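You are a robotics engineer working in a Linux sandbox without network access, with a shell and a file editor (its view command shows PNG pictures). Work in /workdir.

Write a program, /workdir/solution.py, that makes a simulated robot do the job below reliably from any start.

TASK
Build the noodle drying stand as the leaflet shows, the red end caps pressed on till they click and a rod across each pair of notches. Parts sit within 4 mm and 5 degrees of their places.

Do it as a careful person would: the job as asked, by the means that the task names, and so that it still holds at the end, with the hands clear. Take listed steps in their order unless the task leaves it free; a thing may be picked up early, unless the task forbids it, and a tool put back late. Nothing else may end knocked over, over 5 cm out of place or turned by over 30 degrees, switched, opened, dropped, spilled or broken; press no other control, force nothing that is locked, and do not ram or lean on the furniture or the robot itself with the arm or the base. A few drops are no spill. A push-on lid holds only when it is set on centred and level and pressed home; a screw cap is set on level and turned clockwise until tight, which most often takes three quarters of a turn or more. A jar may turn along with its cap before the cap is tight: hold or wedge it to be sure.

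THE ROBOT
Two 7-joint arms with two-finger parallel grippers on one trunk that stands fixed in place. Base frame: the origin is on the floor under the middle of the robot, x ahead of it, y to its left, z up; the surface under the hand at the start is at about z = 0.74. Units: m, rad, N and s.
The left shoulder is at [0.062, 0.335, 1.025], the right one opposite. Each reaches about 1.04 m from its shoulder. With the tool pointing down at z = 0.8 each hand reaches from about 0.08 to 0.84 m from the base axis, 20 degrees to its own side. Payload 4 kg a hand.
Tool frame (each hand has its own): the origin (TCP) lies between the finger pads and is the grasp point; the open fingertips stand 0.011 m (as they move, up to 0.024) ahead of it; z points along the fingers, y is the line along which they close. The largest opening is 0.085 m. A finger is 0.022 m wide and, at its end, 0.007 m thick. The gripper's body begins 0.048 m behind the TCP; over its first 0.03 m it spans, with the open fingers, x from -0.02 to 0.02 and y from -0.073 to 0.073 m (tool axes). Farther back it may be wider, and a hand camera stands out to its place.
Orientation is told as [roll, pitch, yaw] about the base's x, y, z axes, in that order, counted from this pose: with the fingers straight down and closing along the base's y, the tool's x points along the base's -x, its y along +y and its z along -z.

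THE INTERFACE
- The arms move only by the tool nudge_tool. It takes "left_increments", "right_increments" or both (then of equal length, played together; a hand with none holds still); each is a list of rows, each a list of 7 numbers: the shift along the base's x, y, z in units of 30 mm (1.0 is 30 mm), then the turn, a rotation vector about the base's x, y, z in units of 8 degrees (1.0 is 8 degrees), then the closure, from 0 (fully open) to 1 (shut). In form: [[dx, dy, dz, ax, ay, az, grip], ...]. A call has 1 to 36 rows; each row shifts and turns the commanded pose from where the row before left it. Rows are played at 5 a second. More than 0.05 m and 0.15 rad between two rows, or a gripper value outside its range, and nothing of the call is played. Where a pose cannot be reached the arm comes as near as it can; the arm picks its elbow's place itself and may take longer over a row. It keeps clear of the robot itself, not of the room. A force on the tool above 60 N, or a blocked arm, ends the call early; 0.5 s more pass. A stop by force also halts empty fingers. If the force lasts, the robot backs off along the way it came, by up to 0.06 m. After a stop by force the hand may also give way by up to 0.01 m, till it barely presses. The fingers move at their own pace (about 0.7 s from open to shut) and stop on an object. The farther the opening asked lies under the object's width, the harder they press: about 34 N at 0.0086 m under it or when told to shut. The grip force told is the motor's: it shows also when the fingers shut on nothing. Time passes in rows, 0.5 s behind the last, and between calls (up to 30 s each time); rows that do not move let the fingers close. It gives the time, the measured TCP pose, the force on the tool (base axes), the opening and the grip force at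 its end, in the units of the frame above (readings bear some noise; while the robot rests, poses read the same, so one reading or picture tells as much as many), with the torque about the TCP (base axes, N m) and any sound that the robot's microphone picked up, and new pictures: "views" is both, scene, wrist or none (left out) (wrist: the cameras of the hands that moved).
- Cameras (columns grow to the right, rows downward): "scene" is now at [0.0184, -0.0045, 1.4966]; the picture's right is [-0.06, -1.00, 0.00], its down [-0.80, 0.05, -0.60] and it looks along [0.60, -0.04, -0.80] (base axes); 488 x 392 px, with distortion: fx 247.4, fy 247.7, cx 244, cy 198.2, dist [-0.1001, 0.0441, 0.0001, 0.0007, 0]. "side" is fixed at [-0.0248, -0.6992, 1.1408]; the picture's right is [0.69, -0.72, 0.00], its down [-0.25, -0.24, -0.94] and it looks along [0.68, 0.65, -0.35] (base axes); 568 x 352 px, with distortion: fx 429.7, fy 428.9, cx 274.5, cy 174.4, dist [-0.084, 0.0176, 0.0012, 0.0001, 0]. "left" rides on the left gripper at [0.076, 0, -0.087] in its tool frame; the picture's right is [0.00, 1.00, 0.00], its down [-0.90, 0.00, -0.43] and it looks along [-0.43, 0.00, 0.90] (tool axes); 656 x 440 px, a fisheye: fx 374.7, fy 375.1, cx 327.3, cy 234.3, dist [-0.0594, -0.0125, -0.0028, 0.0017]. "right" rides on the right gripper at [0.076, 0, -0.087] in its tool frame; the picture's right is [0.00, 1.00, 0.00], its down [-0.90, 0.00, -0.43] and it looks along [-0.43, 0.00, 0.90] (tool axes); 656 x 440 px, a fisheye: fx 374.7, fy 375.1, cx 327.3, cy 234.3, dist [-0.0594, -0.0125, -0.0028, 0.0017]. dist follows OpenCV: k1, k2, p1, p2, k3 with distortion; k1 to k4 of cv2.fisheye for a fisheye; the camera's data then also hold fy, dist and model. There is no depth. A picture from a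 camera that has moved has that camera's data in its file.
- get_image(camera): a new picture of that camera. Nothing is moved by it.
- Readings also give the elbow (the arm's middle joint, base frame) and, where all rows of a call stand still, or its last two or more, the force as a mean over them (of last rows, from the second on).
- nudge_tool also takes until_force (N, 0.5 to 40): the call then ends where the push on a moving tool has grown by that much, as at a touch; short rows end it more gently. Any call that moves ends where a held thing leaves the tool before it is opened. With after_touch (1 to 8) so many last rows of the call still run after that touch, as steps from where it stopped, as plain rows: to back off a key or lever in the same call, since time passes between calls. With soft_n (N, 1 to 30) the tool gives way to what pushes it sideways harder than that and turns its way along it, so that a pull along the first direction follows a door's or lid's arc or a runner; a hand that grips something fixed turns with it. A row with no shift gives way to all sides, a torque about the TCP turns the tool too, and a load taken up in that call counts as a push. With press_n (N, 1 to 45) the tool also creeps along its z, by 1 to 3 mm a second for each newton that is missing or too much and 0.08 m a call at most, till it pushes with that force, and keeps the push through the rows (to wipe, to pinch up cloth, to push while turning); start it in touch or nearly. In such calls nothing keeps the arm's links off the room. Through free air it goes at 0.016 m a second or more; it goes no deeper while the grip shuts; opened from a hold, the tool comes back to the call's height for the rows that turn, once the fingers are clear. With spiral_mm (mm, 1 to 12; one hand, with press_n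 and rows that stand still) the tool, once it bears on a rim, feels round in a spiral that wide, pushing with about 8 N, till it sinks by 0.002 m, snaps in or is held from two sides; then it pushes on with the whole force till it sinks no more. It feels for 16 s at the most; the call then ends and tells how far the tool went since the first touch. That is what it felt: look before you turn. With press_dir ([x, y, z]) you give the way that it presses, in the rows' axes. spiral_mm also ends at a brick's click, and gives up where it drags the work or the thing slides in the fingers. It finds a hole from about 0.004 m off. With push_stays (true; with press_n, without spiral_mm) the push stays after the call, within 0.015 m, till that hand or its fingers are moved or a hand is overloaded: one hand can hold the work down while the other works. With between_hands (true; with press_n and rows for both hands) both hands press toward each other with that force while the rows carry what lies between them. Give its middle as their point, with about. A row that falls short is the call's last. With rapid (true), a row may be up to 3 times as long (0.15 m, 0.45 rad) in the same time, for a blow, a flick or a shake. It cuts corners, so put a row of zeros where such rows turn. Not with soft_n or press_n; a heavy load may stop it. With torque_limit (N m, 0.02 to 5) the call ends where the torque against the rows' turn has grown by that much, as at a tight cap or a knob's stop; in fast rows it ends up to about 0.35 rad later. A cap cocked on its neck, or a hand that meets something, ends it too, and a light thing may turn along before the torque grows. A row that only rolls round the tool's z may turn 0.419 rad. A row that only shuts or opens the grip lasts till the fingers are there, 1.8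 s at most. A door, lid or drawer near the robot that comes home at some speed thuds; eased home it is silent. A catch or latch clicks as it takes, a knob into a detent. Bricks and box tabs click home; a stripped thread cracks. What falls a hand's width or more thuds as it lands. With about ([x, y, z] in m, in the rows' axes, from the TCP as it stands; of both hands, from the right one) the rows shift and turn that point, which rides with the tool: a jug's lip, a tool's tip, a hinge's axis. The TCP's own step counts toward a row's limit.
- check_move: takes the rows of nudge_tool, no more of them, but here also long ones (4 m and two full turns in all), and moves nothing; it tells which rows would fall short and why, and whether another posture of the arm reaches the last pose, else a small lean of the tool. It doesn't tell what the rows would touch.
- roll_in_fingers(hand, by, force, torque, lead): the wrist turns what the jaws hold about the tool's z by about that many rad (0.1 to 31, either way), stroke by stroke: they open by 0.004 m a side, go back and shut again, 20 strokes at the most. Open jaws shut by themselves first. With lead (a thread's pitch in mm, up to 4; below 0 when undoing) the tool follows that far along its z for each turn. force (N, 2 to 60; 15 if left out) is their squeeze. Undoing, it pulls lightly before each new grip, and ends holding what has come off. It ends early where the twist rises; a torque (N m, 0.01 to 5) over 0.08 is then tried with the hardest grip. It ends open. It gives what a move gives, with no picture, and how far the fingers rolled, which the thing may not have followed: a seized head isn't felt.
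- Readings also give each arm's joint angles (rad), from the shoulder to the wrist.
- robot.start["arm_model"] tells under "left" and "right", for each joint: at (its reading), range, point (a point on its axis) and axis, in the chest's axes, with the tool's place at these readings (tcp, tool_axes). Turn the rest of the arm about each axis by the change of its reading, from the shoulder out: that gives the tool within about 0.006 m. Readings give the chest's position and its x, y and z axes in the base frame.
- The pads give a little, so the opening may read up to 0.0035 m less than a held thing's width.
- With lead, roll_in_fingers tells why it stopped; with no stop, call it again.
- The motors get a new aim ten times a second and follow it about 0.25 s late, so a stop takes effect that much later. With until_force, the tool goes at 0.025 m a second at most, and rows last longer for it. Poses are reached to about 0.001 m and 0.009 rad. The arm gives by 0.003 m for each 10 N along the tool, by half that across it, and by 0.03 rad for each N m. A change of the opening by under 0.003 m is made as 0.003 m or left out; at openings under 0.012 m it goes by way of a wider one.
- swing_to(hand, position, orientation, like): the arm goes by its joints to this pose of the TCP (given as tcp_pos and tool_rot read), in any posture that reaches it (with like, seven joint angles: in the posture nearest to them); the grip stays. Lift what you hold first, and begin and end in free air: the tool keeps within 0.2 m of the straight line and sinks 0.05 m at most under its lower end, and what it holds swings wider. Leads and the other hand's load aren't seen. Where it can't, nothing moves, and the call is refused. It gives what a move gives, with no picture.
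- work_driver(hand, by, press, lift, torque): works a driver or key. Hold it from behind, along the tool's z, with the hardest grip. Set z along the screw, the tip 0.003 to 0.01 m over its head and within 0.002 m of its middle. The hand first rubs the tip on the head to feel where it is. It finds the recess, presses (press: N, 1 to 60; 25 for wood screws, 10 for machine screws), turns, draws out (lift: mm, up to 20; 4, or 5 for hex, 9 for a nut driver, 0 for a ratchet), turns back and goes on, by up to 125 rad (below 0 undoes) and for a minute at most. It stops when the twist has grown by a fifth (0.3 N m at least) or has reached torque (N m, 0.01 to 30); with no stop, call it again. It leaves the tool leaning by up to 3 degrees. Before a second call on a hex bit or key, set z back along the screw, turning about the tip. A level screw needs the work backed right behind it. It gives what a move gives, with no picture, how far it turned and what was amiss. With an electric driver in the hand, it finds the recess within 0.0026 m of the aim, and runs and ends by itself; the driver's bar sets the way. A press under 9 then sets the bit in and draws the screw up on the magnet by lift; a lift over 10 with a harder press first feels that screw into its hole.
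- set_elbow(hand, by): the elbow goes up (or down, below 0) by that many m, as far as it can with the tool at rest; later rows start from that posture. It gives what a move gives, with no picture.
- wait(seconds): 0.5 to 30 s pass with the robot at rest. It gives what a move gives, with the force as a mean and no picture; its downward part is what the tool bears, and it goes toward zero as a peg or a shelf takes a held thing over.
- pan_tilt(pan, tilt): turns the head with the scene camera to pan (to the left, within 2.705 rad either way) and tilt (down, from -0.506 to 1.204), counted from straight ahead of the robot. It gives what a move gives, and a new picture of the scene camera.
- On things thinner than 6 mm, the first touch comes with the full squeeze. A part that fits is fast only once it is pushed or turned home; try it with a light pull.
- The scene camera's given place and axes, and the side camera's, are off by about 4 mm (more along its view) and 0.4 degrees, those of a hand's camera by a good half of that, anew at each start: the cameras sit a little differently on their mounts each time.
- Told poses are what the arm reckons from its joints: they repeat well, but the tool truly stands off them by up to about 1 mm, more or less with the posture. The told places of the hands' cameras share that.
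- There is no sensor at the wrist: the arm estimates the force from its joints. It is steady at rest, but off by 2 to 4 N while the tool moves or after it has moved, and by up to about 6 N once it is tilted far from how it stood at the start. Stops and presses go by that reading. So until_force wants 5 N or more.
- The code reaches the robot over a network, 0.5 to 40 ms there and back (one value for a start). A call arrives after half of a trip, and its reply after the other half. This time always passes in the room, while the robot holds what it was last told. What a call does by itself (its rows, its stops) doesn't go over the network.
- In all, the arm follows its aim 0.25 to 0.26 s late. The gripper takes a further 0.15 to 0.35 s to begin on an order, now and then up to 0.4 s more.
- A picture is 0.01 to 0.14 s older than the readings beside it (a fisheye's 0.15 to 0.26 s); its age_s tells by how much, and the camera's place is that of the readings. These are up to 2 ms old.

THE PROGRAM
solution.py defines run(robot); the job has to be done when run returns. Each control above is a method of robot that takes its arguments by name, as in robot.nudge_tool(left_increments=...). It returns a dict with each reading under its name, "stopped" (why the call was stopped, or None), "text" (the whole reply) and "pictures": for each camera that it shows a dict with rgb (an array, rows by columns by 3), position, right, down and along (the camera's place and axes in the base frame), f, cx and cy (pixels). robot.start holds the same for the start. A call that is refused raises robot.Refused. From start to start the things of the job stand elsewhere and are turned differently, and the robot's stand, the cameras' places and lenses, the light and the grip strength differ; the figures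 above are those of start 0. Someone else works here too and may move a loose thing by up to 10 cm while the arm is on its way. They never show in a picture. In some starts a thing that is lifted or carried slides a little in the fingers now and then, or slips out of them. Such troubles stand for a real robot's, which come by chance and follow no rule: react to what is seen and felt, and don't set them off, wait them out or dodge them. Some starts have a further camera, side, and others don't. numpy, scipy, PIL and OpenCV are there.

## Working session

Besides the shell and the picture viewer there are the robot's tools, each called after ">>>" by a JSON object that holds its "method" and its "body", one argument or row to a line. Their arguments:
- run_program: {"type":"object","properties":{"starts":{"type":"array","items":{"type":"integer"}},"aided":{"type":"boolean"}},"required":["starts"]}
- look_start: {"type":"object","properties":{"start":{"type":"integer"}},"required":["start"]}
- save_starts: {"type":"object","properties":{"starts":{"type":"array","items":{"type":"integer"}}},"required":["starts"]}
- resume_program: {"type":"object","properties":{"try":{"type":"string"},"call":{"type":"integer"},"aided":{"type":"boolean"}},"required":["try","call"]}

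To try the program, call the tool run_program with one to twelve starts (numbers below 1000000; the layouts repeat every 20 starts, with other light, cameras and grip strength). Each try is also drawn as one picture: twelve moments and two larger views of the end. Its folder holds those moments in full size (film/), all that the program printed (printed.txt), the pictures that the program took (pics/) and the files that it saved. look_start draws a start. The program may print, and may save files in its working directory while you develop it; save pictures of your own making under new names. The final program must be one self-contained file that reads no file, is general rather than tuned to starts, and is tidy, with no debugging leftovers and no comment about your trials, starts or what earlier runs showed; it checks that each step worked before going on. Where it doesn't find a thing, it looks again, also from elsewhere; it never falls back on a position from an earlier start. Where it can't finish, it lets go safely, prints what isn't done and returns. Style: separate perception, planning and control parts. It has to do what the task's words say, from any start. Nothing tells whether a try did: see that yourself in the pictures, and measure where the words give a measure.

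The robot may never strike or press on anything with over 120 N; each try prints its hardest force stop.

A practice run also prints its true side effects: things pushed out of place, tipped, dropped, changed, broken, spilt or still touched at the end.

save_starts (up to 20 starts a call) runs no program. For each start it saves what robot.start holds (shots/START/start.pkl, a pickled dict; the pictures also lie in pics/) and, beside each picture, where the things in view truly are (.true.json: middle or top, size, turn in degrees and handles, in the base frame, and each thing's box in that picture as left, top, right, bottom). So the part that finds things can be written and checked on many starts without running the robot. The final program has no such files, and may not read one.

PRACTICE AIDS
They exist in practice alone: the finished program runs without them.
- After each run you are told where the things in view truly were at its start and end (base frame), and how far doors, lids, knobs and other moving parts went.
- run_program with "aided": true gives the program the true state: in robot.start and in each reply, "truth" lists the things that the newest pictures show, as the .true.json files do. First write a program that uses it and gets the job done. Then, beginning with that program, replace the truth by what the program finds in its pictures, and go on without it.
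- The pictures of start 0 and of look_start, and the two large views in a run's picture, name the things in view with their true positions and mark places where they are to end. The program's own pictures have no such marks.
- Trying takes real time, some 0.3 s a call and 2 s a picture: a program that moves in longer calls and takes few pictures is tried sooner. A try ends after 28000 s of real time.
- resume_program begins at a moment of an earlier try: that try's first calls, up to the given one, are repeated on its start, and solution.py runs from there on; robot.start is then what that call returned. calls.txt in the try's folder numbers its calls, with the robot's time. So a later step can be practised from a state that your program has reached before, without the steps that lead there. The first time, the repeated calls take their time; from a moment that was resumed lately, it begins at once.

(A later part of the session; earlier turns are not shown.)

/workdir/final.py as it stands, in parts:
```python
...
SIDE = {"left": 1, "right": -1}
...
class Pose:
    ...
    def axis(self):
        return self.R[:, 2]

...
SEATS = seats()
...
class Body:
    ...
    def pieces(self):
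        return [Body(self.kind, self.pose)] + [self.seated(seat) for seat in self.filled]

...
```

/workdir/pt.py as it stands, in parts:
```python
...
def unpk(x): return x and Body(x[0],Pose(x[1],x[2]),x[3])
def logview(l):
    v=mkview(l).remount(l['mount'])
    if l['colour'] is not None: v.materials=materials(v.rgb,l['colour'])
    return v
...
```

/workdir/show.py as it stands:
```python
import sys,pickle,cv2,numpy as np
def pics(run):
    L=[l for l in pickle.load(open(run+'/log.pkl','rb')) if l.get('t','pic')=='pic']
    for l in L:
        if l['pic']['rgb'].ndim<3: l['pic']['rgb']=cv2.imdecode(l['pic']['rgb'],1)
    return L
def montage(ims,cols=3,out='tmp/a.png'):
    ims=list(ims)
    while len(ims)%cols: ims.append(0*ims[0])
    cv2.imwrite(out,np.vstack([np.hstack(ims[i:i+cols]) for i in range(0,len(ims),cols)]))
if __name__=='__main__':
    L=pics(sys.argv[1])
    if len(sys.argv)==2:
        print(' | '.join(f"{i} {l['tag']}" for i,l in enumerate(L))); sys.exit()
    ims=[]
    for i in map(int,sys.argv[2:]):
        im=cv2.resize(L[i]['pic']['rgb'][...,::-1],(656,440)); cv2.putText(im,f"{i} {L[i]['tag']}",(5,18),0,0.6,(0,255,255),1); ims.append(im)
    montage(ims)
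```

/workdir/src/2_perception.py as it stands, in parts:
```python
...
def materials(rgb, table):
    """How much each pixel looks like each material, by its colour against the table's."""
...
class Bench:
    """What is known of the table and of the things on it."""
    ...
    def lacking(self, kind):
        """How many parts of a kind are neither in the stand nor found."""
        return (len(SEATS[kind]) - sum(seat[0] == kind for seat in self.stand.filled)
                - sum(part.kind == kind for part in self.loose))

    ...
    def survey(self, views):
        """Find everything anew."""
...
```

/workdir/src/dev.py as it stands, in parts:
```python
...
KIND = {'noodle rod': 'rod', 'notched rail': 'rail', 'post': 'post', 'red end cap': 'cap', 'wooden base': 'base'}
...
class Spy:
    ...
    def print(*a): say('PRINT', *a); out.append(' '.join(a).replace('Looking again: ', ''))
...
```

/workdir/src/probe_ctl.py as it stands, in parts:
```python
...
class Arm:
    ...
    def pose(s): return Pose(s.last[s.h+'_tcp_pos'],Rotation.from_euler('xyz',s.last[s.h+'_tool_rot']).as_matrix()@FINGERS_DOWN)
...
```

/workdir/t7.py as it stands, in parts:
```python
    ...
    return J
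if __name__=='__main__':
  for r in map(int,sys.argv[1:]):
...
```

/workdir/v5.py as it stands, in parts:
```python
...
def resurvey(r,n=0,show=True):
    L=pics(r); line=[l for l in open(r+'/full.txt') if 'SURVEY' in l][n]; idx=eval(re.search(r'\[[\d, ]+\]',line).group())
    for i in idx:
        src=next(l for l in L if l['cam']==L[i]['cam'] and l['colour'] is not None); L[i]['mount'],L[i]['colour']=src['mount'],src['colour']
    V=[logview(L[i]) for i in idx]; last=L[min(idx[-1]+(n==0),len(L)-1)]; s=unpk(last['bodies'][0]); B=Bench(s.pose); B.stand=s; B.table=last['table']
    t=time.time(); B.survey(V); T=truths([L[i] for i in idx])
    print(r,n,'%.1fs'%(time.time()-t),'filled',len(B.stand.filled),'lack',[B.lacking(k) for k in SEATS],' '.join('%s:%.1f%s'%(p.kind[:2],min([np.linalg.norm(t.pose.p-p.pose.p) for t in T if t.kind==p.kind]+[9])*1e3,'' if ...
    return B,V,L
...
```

>>> {"method": "run_program", "body": {
  "starts": [300,302,304,306,309,311,313,317],
  "aided": true
}}

```text
start 300: the program ran to its end; ended at 622 s after 330 calls; force stops 0; side effects: none; picture: runs/017_start300/film.png
truly, at the start (base frame, m): wooden base middle [0.576, -0.102, 0.755], turned -93.0 degrees; post middle [0.658, -0.387, 0.831], turned -90.0 degrees; post middle [0.603, -0.387, 0.831], turned -90.0 degrees; post middle [0.548, -0.387, 0.831], turned -90.0 degrees; post middle [0.493, -0.387, 0.831], turned -90.0 degrees; notched rail middle [0.455, -0.122, 0.75], turned -87.0 degrees; notched rail middle [0.403, -0.025, 0.75], turned -90.0 degrees; noodle rod middle [0.555, 0.085, 0.758], turned -90.0 degrees; noodle rod middle [0.529, 0.119, 0.758], turned -91.0 degrees; noodle rod middle [0.533, 0.156, 0.758], turned -90.0 degrees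; noodle rod middle [0.533, 0.19, 0.758], turned -90.0 degrees; noodle rod middle [0.533, 0.228, 0.758], turned -90.0 degrees; noodle rod middle [0.562, 0.31, 0.746], turned -95.0 degrees; red end cap middle [0.784, -0.343, 0.751], turned -34.0 degrees; red end cap middle [0.543, -0.286, 0.751], turned 85.0 degrees; red end cap middle [0.409, -0.278, 0.751], turned -101.0 degrees
truly, at the end (base frame, m): wooden base middle [0.576, -0.102, 0.755], turned -93.0 degrees; post middle [0.509, -0.22, 0.836], turned -93.0 degrees; post middle [0.629, -0.227, 0.836], turned -94.0 degrees; post middle [0.524, 0.024, 0.836], turned -93.0 degrees; post middle [0.643, 0.017, 0.836], turned -93.0 degrees; notched rail middle [0.636, -0.105, 0.905], turned -94.0 degrees; notched rail middle [0.369, -0.025, 0.751], turned -95.0 degrees; noodle rod middle [0.555, 0.084, 0.758], turned -90.0 degrees; noodle rod middle [0.534, 0.135, 0.762], turned -91.0 degrees; noodle rod middle [0.592, -0.087, 0.776], turned 122.0 degrees; noodle rod middle [0.537, -0.039, 0.776], turned 105.0 degrees; noodle rod middle [0.541, 0.059, 0.755], turned -94.0 degrees; noodle rod middle [0.562, 0.31, 0.746], turned -95.0 degrees; red end cap middle [0.767, -0.331, 0.751], turned -33.0 degrees; red end cap middle [0.481, -0.008, 0.751], turned -165.0 degrees; red end cap middle [0.67, -0.35, 0.751], turned 163.0 degrees
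a rail slipped out of the fingers | the fingers met something on their way to a rod | the fingers met something on their way to a rod cpu 45 pics 94

start 302: the program ran to its end; ended at 509 s after 267 calls; force stops 0; side effects: dryer knob3 on the floor; picture: runs/017_start302/film.png
truly, at the start (base frame, m): wooden base middle [0.628, 0.004, 0.755], turned -91.0 degrees; post middle [0.708, -0.287, 0.831], turned -90.0 degrees; post middle [0.653, -0.287, 0.831], turned -90.0 degrees; post middle [0.598, -0.287, 0.831], turned -90.0 degrees; post middle [0.543, -0.287, 0.831], turned -90.0 degrees; notched rail middle [0.508, 0.011, 0.75], turned -86.0 degrees; notched rail middle [0.452, -0.008, 0.75], turned -87.0 degrees; noodle rod middle [0.583, 0.184, 0.758], turned -90.0 degrees; noodle rod middle [0.583, 0.22, 0.758], turned -90.0 degrees; noodle rod middle [0.583, 0.256, 0.758], turned -90.0 degrees; noodle rod middle [0.583, 0.29, 0.758], turned -90.0 degrees; noodle rod middle [0.583, 0.328, 0.758], turned -90.0 degrees; noodle rod middle [0.56, 0.402, 0.746], turned -91.0 degrees; red end cap middle [0.651, -0.224, 0.751], turned -32.0 degrees; red end cap middle [0.599, -0.178, 0.751], turned 57.0 degrees; red end cap middle [0.55, -0.187, 0.751], turned -89.0 degrees
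truly, at the end (base frame, m): wooden base middle [0.628, 0.004, 0.755], turned -91.0 degrees; post middle [0.708, -0.287, 0.832], turned -80.0 degrees; post middle [0.646, -0.174, 0.769], turned -176.0 degrees; post middle [0.57, 0.127, 0.836], turned -90.0 degrees; post middle [0.69, 0.125, 0.836], turned -92.0 degrees; notched rail middle [0.489, -0.038, 0.75], turned -85.0 degrees; notched rail middle [0.45, -0.009, 0.75], turned -83.0 degrees; noodle rod middle [0.583, 0.184, 0.758], turned -90.0 degrees; noodle rod middle [0.583, 0.22, 0.758], turned -90.0 degrees; noodle rod middle [0.583, 0.256, 0.758], turned -90.0 degrees; noodle rod middle [0.586, 0.232, 0.762], turned 90.0 degrees; noodle rod middle [0.611, 0.036, 0.776], turned -91.0 degrees; noodle rod middle [0.559, 0.403, 0.746], turned -91.0 degrees; red end cap middle [0.645, -0.224, 0.751], turned -29.0 degrees; red end cap middle [0.599, -0.178, 0.751], turned 57.0 degrees; red end cap middle [0.55, -0.187, 0.751], turned -89.0 degrees
a rail is not where it was | a cap is not where it was | a cap is not where it was | a cap is not where it was cpu 68 pics 85

start 304: the program ran to its end; ended at 470 s after 256 calls; force stops 0; side effects: none; picture: runs/017_start304/film.png
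truly, at the start (base frame, m): wooden base middle [0.537, -0.036, 0.755], turned -93.0 degrees; post middle [0.608, -0.337, 0.831], turned -90.0 degrees; post middle [0.553, -0.337, 0.831], turned -90.0 degrees; post middle [0.498, -0.337, 0.831], turned -90.0 degrees; post middle [0.443, -0.337, 0.831], turned -90.0 degrees; notched rail middle [0.409, -0.051, 0.75], turned -93.0 degrees; notched rail middle [0.332, -0.008, 0.75], turned -90.0 degrees; noodle rod middle [0.483, 0.134, 0.758], turned -90.0 degrees; noodle rod middle [0.471, 0.169, 0.758], turned -91.0 degrees; noodle rod middle [0.483, 0.206, 0.758], turned -90.0 degrees; noodle rod middle [0.483, 0.24, 0.758], turned -90.0 degrees; noodle rod middle [0.483, 0.278, 0.758], turned -90.0 degrees; noodle rod middle [0.506, 0.352, 0.746], turned -101.0 degrees; red end cap middle [0.613, -0.263, 0.751], turned 108.0 degrees; red end cap middle [0.568, -0.268, 0.751], turned -69.0 degrees; red end cap middle [0.478, -0.266, 0.751], turned 166.0 degrees
truly, at the end (base frame, m): 
the fingers met something on their way to a rail | a cap is not where it was | a cap is not where it was | a cap is not where it was | a cap is not where it was cpu 37 pics 81

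start 306: the program ran to its end; ended at 644 s after 339 calls; force stops 0; side effects: none; picture: runs/017_start306/film.png
truly, at the start (base frame, m): wooden base middle [0.433, -0.133, 0.755], turned -92.0 degrees; post middle [0.508, -0.437, 0.831], turned -90.0 degrees; post middle [0.453, -0.437, 0.831], turned -90.0 degrees; post middle [0.398, -0.437, 0.831], turned -90.0 degrees; post middle [0.343, -0.437, 0.831], turned -90.0 degrees; notched rail middle [0.314, -0.157, 0.75], turned -88.0 degrees; notched rail middle [0.246, -0.19, 0.75], turned -88.0 degrees; noodle rod middle [0.383, 0.034, 0.758], turned -90.0 degrees; noodle rod middle [0.39, 0.07, 0.758], turned -90.0 degrees; noodle rod middle [0.404, 0.106, 0.758], turned -89.0 degrees; noodle rod middle [0.383, 0.14, 0.758], turned -90.0 degrees; noodle rod middle [0.374, 0.175, 0.758], turned -90.0 degrees; noodle rod middle [0.387, 0.261, 0.746], turned -85.0 degrees; red end cap middle [0.429, -0.37, 0.751], turned -22.0 degrees; red end cap middle [0.394, -0.325, 0.751], turned -113.0 degrees; red end cap middle [0.34, -0.351, 0.751], turned -101.0 degrees
truly, at the end (base frame, m): wooden base middle [0.433, -0.133, 0.755], turned -92.0 degrees; post middle [0.516, -0.281, 0.748], turned -12.0 degrees; post middle [0.415, -0.087, 0.778], turned 0.0 degrees; post middle [0.398, -0.437, 0.831], turned -81.0 degrees; post middle [0.343, -0.437, 0.831], turned -90.0 degrees; notched rail middle [0.314, -0.156, 0.75], turned -88.0 degrees; notched rail middle [0.38, -0.159, 0.78], turned -91.0 degrees; noodle rod middle [0.383, 0.034, 0.758], turned -89.0 degrees; noodle rod middle [0.39, 0.07, 0.758], turned -89.0 degrees; noodle rod middle [0.404, 0.106, 0.758], turned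 -89.0 degrees; noodle rod middle [0.404, 0.047, 0.762], turned -89.0 degrees; noodle rod middle [0.414, 0.02, 0.762], turned 90.0 degrees; noodle rod middle [0.41, 0.059, 0.762], turned -89.0 degrees; red end cap middle [0.45, -0.26, 0.781], turned -23.0 degrees; red end cap middle [0.41, -0.291, 0.751], turned 91.0 degrees; red end cap middle [0.468, -0.364, 0.751], turned -130.0 degrees
a post is not where it was cpu 41 pics 105

start 309: the program ran to its end; ended at 605 s after 331 calls; force stops 0; side effects: none; picture: runs/017_start309/film.png
truly, at the start (base frame, m): wooden base middle [0.533, -0.047, 0.755], turned -90.0 degrees; post middle [0.608, -0.337, 0.831], turned -90.0 degrees; post middle [0.553, -0.337, 0.831], turned -90.0 degrees; post middle [0.498, -0.337, 0.831], turned -90.0 degrees; post middle [0.443, -0.337, 0.831], turned -90.0 degrees; notched rail middle [0.417, -0.065, 0.75], turned -93.0 degrees; notched rail middle [0.345, -0.138, 0.75], turned -90.0 degrees; noodle rod middle [0.482, 0.132, 0.758], turned -90.0 degrees; noodle rod middle [0.47, 0.17, 0.758], turned -91.0 degrees; noodle rod middle [0.483, 0.206, 0.758], turned -90.0 degrees; noodle rod middle [0.544, 0.241, 0.758], turned -87.0 degrees; noodle rod middle [0.483, 0.278, 0.758], turned -90.0 degrees; noodle rod middle [0.483, 0.312, 0.758], turned -90.0 degrees; red end cap middle [0.568, -0.266, 0.751], turned -119.0 degrees; red end cap middle [0.396, -0.273, 0.751], turned 114.0 degrees; red end cap middle [0.458, -0.283, 0.751], turned -103.0 degrees
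truly, at the end (base frame, m): wooden base middle [0.533, -0.047, 0.755], turned -90.0 degrees; post middle [0.608, -0.337, 0.831], turned -81.0 degrees; post middle [0.477, 0.058, 0.778], turned -169.0 degrees; post middle [0.573, 0.162, 0.76], turned 89.0 degrees; post middle [0.35, -0.344, 0.759], turned -83.0 degrees; notched rail middle [0.372, -0.056, 0.751], turned -91.0 degrees; notched rail middle [0.339, -0.14, 0.75], turned -92.0 degrees; noodle rod middle [0.482, 0.132, 0.758], turned -90.0 degrees; noodle rod middle [0.466, 0.17, 0.758], turned -89.0 degrees; noodle rod middle [0.483, 0.206, 0.758], turned -90.0 degrees; noodle rod middle [0.544, 0.241, 0.758], turned -87.0 degrees; noodle rod middle [0.484, 0.291, 0.762], turned -90.0 degrees; noodle rod middle [0.484, 0.325, 0.762], turned -89.0 degrees; red end cap middle [0.607, -0.254, 0.751], turned -29.0 degrees; red end cap middle [0.43, -0.249, 0.751], turned 105.0 degrees; red end cap middle [0.456, -0.285, 0.751], turned -100.0 degrees
a cap is not where it was | the fingers met something on their way to a rod cpu 25 pics 105

start 311: the program ran to its end; ended at 756 s after 398 calls; force stops 0; side effects: none; picture: runs/017_start311/film.png
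truly, at the start (base frame, m): wooden base middle [0.538, 0.066, 0.755], turned -93.0 degrees; post middle [0.608, -0.237, 0.831], turned -90.0 degrees; post middle [0.553, -0.237, 0.831], turned -90.0 degrees; post middle [0.498, -0.237, 0.831], turned -90.0 degrees; post middle [0.443, -0.237, 0.831], turned -90.0 degrees; notched rail middle [0.399, 0.045, 0.75], turned -90.0 degrees; notched rail middle [0.344, 0.048, 0.75], turned -93.0 degrees; noodle rod middle [0.483, 0.234, 0.758], turned -90.0 degrees; noodle rod middle [0.483, 0.27, 0.758], turned -90.0 degrees; noodle rod middle [0.483, 0.306, 0.758], turned -90.0 degrees; noodle rod middle [0.492, 0.342, 0.758], turned -90.0 degrees; noodle rod middle [0.481, 0.376, 0.758], turned -90.0 degrees; noodle rod middle [0.494, 0.457, 0.746], turned -93.0 degrees; red end cap middle [0.57, -0.183, 0.751], turned -100.0 degrees; red end cap middle [0.479, -0.128, 0.751], turned 31.0 degrees; red end cap middle [0.346, -0.139, 0.751], turned 7.0 degrees
truly, at the end (base frame, m): wooden base middle [0.538, 0.066, 0.755], turned -93.0 degrees; post middle [0.471, -0.053, 0.836], turned -93.0 degrees; post middle [0.591, -0.06, 0.836], turned -93.0 degrees; post middle [0.485, 0.191, 0.836], turned -93.0 degrees; post middle [0.605, 0.184, 0.836], turned -18.0 degrees; notched rail middle [0.598, 0.062, 0.905], turned -94.0 degrees; notched rail middle [0.478, 0.069, 0.905], turned -93.0 degrees; noodle rod middle [0.521, 0.183, 0.776], turned -167.0 degrees; noodle rod middle [0.485, 0.3, 0.76], turned -84.0 degrees; noodle rod middle [0.484, 0.321, 0.762], turned -90.0 degrees; noodle rod middle [0.527, 0.093, 0.921], turned 87.0 degrees; noodle rod middle [0.524, 0.084, 0.913], turned -93.0 degrees; noodle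 rod middle [0.517, 0.271, 0.759], turned 88.0 degrees; red end cap middle [0.546, -0.203, 0.751], turned -84.0 degrees; red end cap middle [0.486, 0.173, 0.926], turned 57.0 degrees; red end cap middle [0.558, 0.033, 0.781], turned 0.0 degrees
 cpu 89 pics 120

start 313: the program ran to its end; ended at 713 s after 394 calls; force stops 0; side effects: none; picture: runs/017_start313/film.png
truly, at the start (base frame, m): wooden base middle [0.594, 0.005, 0.755], turned -89.0 degrees; post middle [0.658, -0.287, 0.831], turned -90.0 degrees; post middle [0.603, -0.287, 0.831], turned -90.0 degrees; post middle [0.548, -0.287, 0.831], turned -90.0 degrees; post middle [0.493, -0.287, 0.831], turned -90.0 degrees; notched rail middle [0.462, -0.052, 0.75], turned -96.0 degrees; notched rail middle [0.4, 0.01, 0.75], turned -90.0 degrees; noodle rod middle [0.533, 0.184, 0.758], turned -90.0 degrees; noodle rod middle [0.533, 0.22, 0.758], turned -90.0 degrees; noodle rod middle [0.602, 0.254, 0.758], turned -93.0 degrees; noodle rod middle [0.533, 0.29, 0.758], turned -90.0 degrees; noodle rod middle [0.533, 0.328, 0.758], turned -90.0 degrees; noodle rod middle [0.622, 0.401, 0.746], turned -88.0 degrees; red end cap middle [0.631, -0.223, 0.751], turned 122.0 degrees; red end cap middle [0.53, -0.19, 0.751], turned -70.0 degrees; red end cap middle [0.439, -0.231, 0.751], turned 2.0 degrees
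truly, at the end (base frame, m): wooden base middle [0.594, 0.005, 0.755], turned -89.0 degrees; post middle [0.537, -0.119, 0.836], turned -89.0 degrees; post middle [0.656, -0.116, 0.836], turned -89.0 degrees; post middle [0.532, 0.125, 0.836], turned -88.0 degrees; post middle [0.651, 0.128, 0.836], turned -88.0 degrees; notched rail middle [0.535, 0.003, 0.905], turned -89.0 degrees; notched rail middle [0.654, 0.005, 0.905], turned -89.0 degrees; noodle rod middle [0.551, 0.16, 0.757], turned 94.0 degrees; noodle rod middle [0.584, 0.095, 0.913], turned -89.0 degrees; noodle rod middle [0.598, 0.219, 0.758], turned -95.0 degrees; noodle rod middle [0.531, 0.29, 0.758], turned 90.0 degrees; noodle rod middle [0.528, 0.326, 0.758], turned -90.0 degrees; noodle rod middle [0.623, 0.401, 0.746], turned -88.0 degrees; red end cap middle [0.648, -0.228, 0.751], turned 76.0 degrees; red end cap middle [0.514, -0.202, 0.751], turned -58.0 degrees; red end cap middle [0.674, -0.149, 0.751], turned -130.0 degrees
 cpu 83 pics 120

start 317: the program ran to its end; ended at 557 s after 302 calls; force stops 0; side effects: dryer knob3 on the floor; picture: runs/017_start317/film.png
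truly, at the start (base frame, m): wooden base middle [0.48, -0.143, 0.755], turned 90.0 degrees; post middle [0.558, -0.437, 0.831], turned -90.0 degrees; post middle [0.503, -0.437, 0.831], turned -90.0 degrees; post middle [0.448, -0.437, 0.831], turned -90.0 degrees; post middle [0.393, -0.437, 0.831], turned -90.0 degrees; notched rail middle [0.36, -0.134, 0.75], turned 95.0 degrees; notched rail middle [0.298, -0.181, 0.75], turned -88.0 degrees; noodle rod middle [0.433, 0.034, 0.758], turned -90.0 degrees; noodle rod middle [0.433, 0.07, 0.758], turned -90.0 degrees; noodle rod middle [0.433, 0.106, 0.758], turned -90.0 degrees; noodle rod middle [0.433, 0.14, 0.758], turned -90.0 degrees; noodle rod middle [0.49, 0.179, 0.758], turned -89.0 degrees; noodle rod middle [0.537, 0.246, 0.746], turned -95.0 degrees; red end cap middle [0.529, -0.315, 0.751], turned 97.0 degrees; red end cap middle [0.525, -0.363, 0.751], turned -148.0 degrees; red end cap middle [0.369, -0.308, 0.751], turned -103.0 degrees
truly, at the end (base frame, m): wooden base middle [0.48, -0.143, 0.755], turned 90.0 degrees; post middle [0.539, -0.265, 0.836], turned -90.0 degrees; post middle [0.54, -0.021, 0.836], turned -90.0 degrees; post middle [0.54, -0.209, 0.778], turned 158.0 degrees; post middle [0.419, -0.264, 0.836], turned -91.0 degrees; notched rail middle [0.356, -0.132, 0.75], turned 97.0 degrees; notched rail middle [0.309, -0.184, 0.751], turned -87.0 degrees; noodle rod middle [0.433, 0.034, 0.758], turned -90.0 degrees; noodle rod middle [0.433, 0.07, 0.758], turned -90.0 degrees; noodle rod middle [0.433, 0.106, 0.758], turned -90.0 degrees; noodle rod middle [0.433, 0.141, 0.758], turned -91.0 degrees; noodle rod middle [0.49, 0.158, 0.762], turned 113.0 degrees;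 noodle rod middle [0.499, -0.142, 0.784], turned 80.0 degrees; red end cap middle [0.381, -0.031, 0.751], turned -120.0 degrees; red end cap middle [0.518, -0.343, 0.751], turned -90.0 degrees; red end cap middle [0.342, -0.294, 0.751], turned -77.0 degrees
a post slipped out of the fingers | the fingers met something on their way to a rod cpu 37 pics 87
```

```bash
cd /workdir && grep -h -E "STAGE|PHOTO" runs/017_start*/full.txt | cut -c1-60 && cat > d1.py <<'E'
exec(open('pt.py').read())
import re
def photos(r):
    L=pics(r); out=[]
    for line in open(r+'/full.txt'):
        if 'PHOTO' in line: out.append([L[i] for i in eval(re.search(r'\[[\d, ]+\]',line).group())])
    return out
if __name__=='__main__':
    ims=[]
    for r in sorted(glob.glob('runs/017_start*')):
        P=photos(r)[-1]
        l=next(l for l in P if l['cam']=='left')
        l=[l for l in P if l['cam']=='left'][2]
        im=l['pic']['rgb'][...,::-1].copy(); cv2.putText(im,r[-3:],(5,18),0,0.6,(0,255,255),1); ims.append(cv2.resize(im,(656,440)))
    montage(ims[:6],3)
E
python d1.py
```

```text
  72.9 c44 STAGE 6
 414.0 c222 PHOTO [40, 41, 42, 43, 44, 45, 46, 47, 48, 49, 5
 599.5 c318 PHOTO [68, 69, 70, 71, 72, 73, 74, 75, 76, 77, 7
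  69.9 c44 STAGE 2
 345.1 c174 PHOTO [32, 33, 34, 35, 36, 37, 38, 39, 40, 41, 4
 508.7 c267 PHOTO [61, 62, 63, 64, 65, 66, 67, 68, 69, 70, 7
  72.0 c44 STAGE 0
 266.3 c139 PHOTO [24, 25, 26, 27, 28, 29, 30, 31, 32, 33, 3
 469.9 c256 PHOTO [57, 58, 59, 60, 61, 62, 63, 64, 65, 66, 6
  76.4 c46 STAGE 0
 284.2 c146 PHOTO [25, 26, 27, 28, 29, 30, 31, 32, 33, 34, 3
 467.5 c244 PHOTO [53, 54, 55, 56, 57, 58, 59, 60, 61, 62, 6
 644.1 c339 PHOTO [81, 82, 83, 84, 85, 86, 87, 88, 89, 90, 9
  71.3 c44 STAGE 0
 256.6 c139 PHOTO [24, 25, 26, 27, 28, 29, 30, 31, 32, 33, 3
 429.4 c236 PHOTO [52, 53, 54, 55, 56, 57, 58, 59, 60, 61, 6
 604.7 c331 PHOTO [81, 82, 83, 84, 85, 86, 87, 88, 89, 90, 9
  75.0 c45 STAGE 6
 449.3 c231 PHOTO [42, 43, 44, 45, 46, 47, 48, 49, 50, 51, 5
 618.0 c325 PHOTO [70, 71, 72, 73, 74, 75, 76, 77, 78, 79, 8
 756.2 c398 PHOTO [96, 97, 98, 99, 100, 101, 102, 103, 104, 
  69.7 c44 STAGE 6
 409.5 c224 PHOTO [42, 43, 44, 45, 46, 47, 48, 49, 50, 51, 5
 576.9 c319 PHOTO [70, 71, 72, 73, 74, 75, 76, 77, 78, 79, 8
 713.4 c394 PHOTO [96, 97, 98, 99, 100, 101, 102, 103, 104, 
  69.9 c44 STAGE 4
 344.6 c194 PHOTO [34, 35, 36, 37, 38, 39, 40, 41, 42, 43, 4
 539.4 c294 PHOTO [62, 63, 64, 65, 66, 67, 68, 69, 70, 71, 7
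```

View /workdir/tmp/a.png

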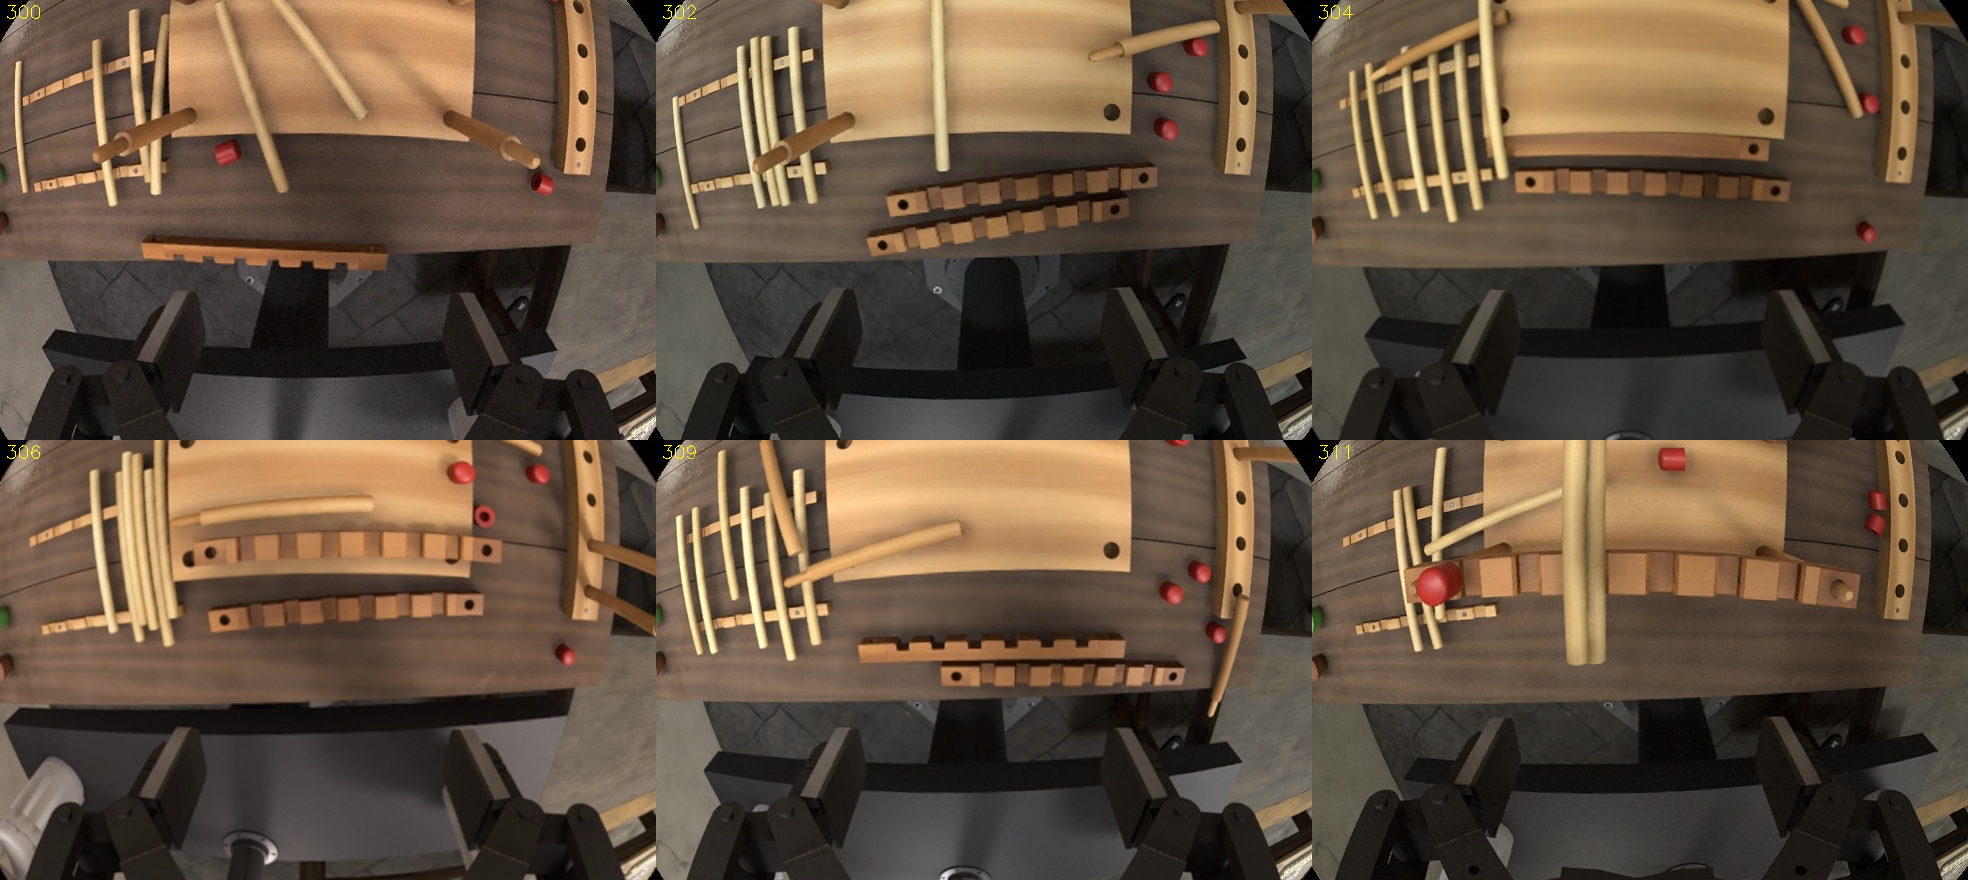

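```bash
cd /workdir && cat > d2.py <<'E'
# finder test on photo sets: d2.py N_PER_ARM [set names]
exec(open('d1.py').read().split("if __name__")[0])
import pickle,os
def allsets():
    if not os.path.exists('tmp/sets'):
        os.makedirs('tmp/sets')
    return sorted(os.path.basename(f)[:-4] for f in glob.glob('tmp/sets/*.pkl'))
def store(name,P,L):
    out=[]
    for l in P:
        src=next(m for m in L if m['cam']==l['cam'] and m['colour'] is not None); l=dict(l); l['mount'],l['colour']=src['mount'],src['colour']
        l['pic']=dict(l['pic']); l['pic']['rgb']=cv2.imencode('.png',l['pic']['rgb'])[1]; out.append(l)
    pickle.dump(out,open('tmp/sets/%s.pkl'%name,'wb'))
def load(name,n=5):
    P=pickle.load(open('tmp/sets/%s.pkl'%name,'rb'))
    T={}
    for l in P:
        for t in l['truth'] or []:
            if t['name'] in KIND and t['name']!='wooden base' and not any(KIND[t['name']]==KIND[u['name']] and np.linalg.norm(np.subtract(t['centre'],u['centre']))<0.004 for u in T.values()): T[len(T)]=t
    S=[l for h in SIDE for l in [l for l in P if l['cam']==h][:n]]
    for l in S: l['pic']['rgb']=cv2.imdecode(l['pic']['rgb'],1)
    V=[logview(l) for l in S]; s=unpk(P[-1]['bodies'][0]); B=Bench(s.pose); B.stand=s; B.table=P[-1]['table']
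    return B,V,list(T.values())
def report(B,T):
    got=[p for p in B.loose+B.stand.pieces()[1:]]; s=''; used=set()
    for t in T:
        k=KIND[t['name']]; c=[(np.linalg.norm(p.pose.p-t['centre']),i) for i,p in enumerate(got) if p.kind==k]
        d,i=min(c+[(9,-1)])
        if d>0.012: s+=' MISS %s%s t%d'%(k,np.round(t['centre'],3).tolist(),t['tilt']); continue
        used.add(i); p=got[i]; up=p.pose.R[2,0] if k=='rail' else p.pose.axis[2]; tilt=np.degrees(np.arccos(np.clip(up,-1,1)))
        dt=abs(tilt-t['tilt']) if k!='rod' else abs(min(tilt,180-tilt)-min(t['tilt'],180-t['tilt']))
        if i<len(B.loose) and (d>0.0035 or dt>8) or d>0.006: s+=' off %s%s %.1fmm t%d/%d'%(k,np.round(t['centre'],3).tolist(),d*1e3,tilt,t['tilt'])
    for i,p in enumerate(got):
        if i not in used and not (p.kind=='cap' and sum(KIND[t['name']]=='cap' for t in T)<4): s+=' FALSE %s%s'%(p.kind,np.round(p.pose.p,3).tolist())
    return 'filled %d lack %s'%(len(B.stand.filled),[B.lacking(k) for k in SEATS])+s
if __name__=='__main__':
    for name in sys.argv[2:] or allsets():
        B,V,T=load(name,int(sys.argv[1])); t=time.time(); B.survey(V); print(name,'%.0fs'%(time.time()-t),report(B,T),flush=True)
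E
python - <<'E'
exec(open('d2.py').read().split("if __name__=='__main__':\n    for name")[0])
allsets()
for r in sorted(glob.glob('runs/017_start*')):
    L=pics(r)
    k=0
    for line in open(r+'/full.txt'):
        if 'PHOTO' in line: store('d%s%s'%(r[-3:],'abc'[k]),[L[i] for i in eval(re.search(r'\[[\d, ]+\]',line).group())],L); k+=1
for r,n in [('runs/014_start6',-1)]+[('runs/015_start%d'%s,0) for s in (100,101,102,103,105,107,109)]+[('runs/015_start100',2),('runs/015_start103',-1),('runs/015_start109',-1)]:
    L=pics(r); lines=[l for l in open(r+'/full.txt') if 'SURVEY' in l]
    if r.endswith('t6'): n=max(range(len(lines)),key=lambda i:len(lines[i]))
    store('n%s_%d'%(r.split('start')[1],n%len(lines)),[L[i] for i in eval(re.search(r'\[[\d, ]+\]',lines[n]).group())],L)
print(allsets())
E
(timeout 560 python d2.py 5 $(ls tmp/sets | grep ^d30 | sed 's/.pkl//') > tmp/base1.txt &  timeout 560 python d2.py 5 $(ls tmp/sets | grep ^d31 | sed 's/.pkl//') > tmp/base2.txt; wait); cat tmp/base1.txt tmp/base2.txt | cut -c1-330
```

```text
d300a 6s filled 5 lack [0, 0, 0, 0]
d300b 10s filled 5 lack [0, 0, 0, 0]
d302a 15s filled 2 lack [2, 0, 1, 0] MISS post[0.708, -0.287, 0.832] t0 MISS post[0.646, -0.173, 0.769] t76
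d302b 18s filled 2 lack [1, 0, 1, 0] off post[0.708, -0.287, 0.832] 3.5mm t0/0 MISS post[0.646, -0.174, 0.769] t76
d304a 19s filled 0 lack [1, 0, 0, 0] MISS post[0.464, -0.158, 0.778] t90 MISS rod[0.483, 0.278, 0.758] t90 FALSE rod[0.422, 0.209, 0.753]
d304b 19s filled 0 lack [1, 0, 0, 0] MISS post[0.62, -0.171, 0.748] t90 MISS rod[0.483, 0.24, 0.758] t90 MISS rod[0.483, 0.278, 0.758] t90 MISS rod[0.506, 0.352, 0.746] t90 FALSE rod[0.483, 0.257, 0.761] FALSE rod[0.483, 0.293, 0.761] FALSE rod[0.483, 0.133, 0.745]
d306a 14s filled 0 lack [2, 0, 0, 0] MISS post[0.516, -0.281, 0.748] t90 MISS post[0.41, -0.087, 0.778] t90 off rail[0.38, -0.159, 0.78] 0.4mm t179/0
d306b 17s filled 0 lack [2, 0, 0, 0] MISS post[0.516, -0.281, 0.748] t90 MISS post[0.41, -0.087, 0.778] t90
d306c 18s filled 0 lack [2, 0, 0, 1] MISS post[0.516, -0.281, 0.748] t90 MISS post[0.415, -0.087, 0.778] t90 MISS rod[0.404, 0.047, 0.762] t90 MISS rod[0.414, 0.02, 0.762] t90 FALSE rod[0.323, 0.108, 0.755]
d309a 13s filled 0 lack [2, 0, 0, 0] MISS post[0.476, 0.06, 0.778] t90 MISS post[0.573, 0.162, 0.76] t100 MISS post[0.35, -0.344, 0.759] t103 FALSE post[0.555, 0.155, 0.762]
d309b 13s filled 0 lack [2, 0, 0, 0] MISS post[0.476, 0.06, 0.778] t90 MISS post[0.573, 0.162, 0.76] t100 MISS post[0.35, -0.344, 0.759] t103 off cap[0.607, -0.254, 0.751] 4.2mm t179/180 FALSE post[0.555, 0.155, 0.762]
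d309c 13s filled 0 lack [2, 0, 0, 0] MISS post[0.477, 0.058, 0.778] t90 MISS post[0.573, 0.162, 0.76] t100 MISS post[0.35, -0.344, 0.759] t103 off cap[0.607, -0.254, 0.751] 4.3mm t179/180 FALSE post[0.554, 0.155, 0.762]
d311a 6s filled 6 lack [0, 0, 1, 0] MISS cap[0.486, 0.173, 0.926] t0
d311b 11s filled 6 lack [0, 0, 1, 0] off rod[0.527, 0.093, 0.921] 10.6mm t90/90 MISS cap[0.486, 0.173, 0.926] t0 FALSE rod[0.528, 0.669, 0.747]
d311c 11s filled 6 lack [0, 0, 1, 1] off rod[0.484, 0.321, 0.762] 4.1mm t90/90 MISS rod[0.527, 0.093, 0.921] t90 MISS cap[0.486, 0.173, 0.926] t0
d313a 4s filled 6 lack [0, 0, 0, 0]
d313b 8s filled 6 lack [0, 0, 0, 0]
d313c 9s filled 6 lack [0, 0, 0, 0]
d317a 13s filled 3 lack [1, 0, 0, 0] MISS post[0.534, -0.207, 0.778] t90
d317b 16s filled 3 lack [1, 0, 0, 0] MISS post[0.54, -0.209, 0.778] t90 MISS rod[0.499, -0.142, 0.784] t95 FALSE rod[0.373, 0.108, 0.752]Traceback (most recent call last):
  File "<stdin>", line 11, in <module>
  File "<string>", line 11, in store
StopIteration
```

```bash
cd /workdir && python - <<'E'
exec(open('d2.py').read().split("if __name__=='__main__':\n    for name")[0])
for r,n in [('runs/014_start6',-1)]+[('runs/015_start%d'%s,0) for s in (100,101,102,103,105,107,109)]+[('runs/015_start100',2),('runs/015_start103',-1),('runs/015_start109',-1)]:
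  try:
    L=pics(r); lines=[l for l in open(r+'/full.txt') if 'SURVEY' in l]
    if r.endswith('t6'): n=max(range(len(lines)),key=lambda i:len(lines[i]))
    P=[L[i] for i in eval(re.search(r'\[[\d, ]+\]',lines[n]).group())]
    if n==0: P[-1]=dict(P[-1]); k=L.index(next(l for l in L if l['tag'].startswith('pick'))) if 0 else next(i for i,l in enumerate(L) if l['tag'].startswith('pick')); P[-1]['bodies']=L[k]['bodies']; P[-1]['table']=L[k]['table']
    store('n%s_%d'%(r.split('start')[1],n%len(lines)),P,L)
  except StopIteration: print('skip',r,n)
print(allsets())
ims=[]
for name,k in (('d306a',5),('d309a',0),('d317a',5)):
    B,V,T=load(name); v=V[k]
    ims.append(np.clip(v.rgb,0,255).astype(np.uint8)[...,::-1])
    ims.append((255*np.dstack([v.materials['pale'],v.materials['brown'],v.materials['thing']])).astype(np.uint8))
montage(ims[0::2]+ims[1::2],3)
E
```

```text
skip runs/015_start102 0
['d300a', 'd300b', 'd302a', 'd302b', 'd304a', 'd304b', 'd306a', 'd306b', 'd306c', 'd309a', 'd309b', 'd309c', 'd311a', 'd311b', 'd311c', 'd313a', 'd313b', 'd313c', 'd317a', 'd317b', 'n100_0', 'n100_2', 'n101_0', 'n103_0', 'n103_4', 'n105_0', 'n107_0', 'n109_0', 'n109_1', 'n6_14']
```

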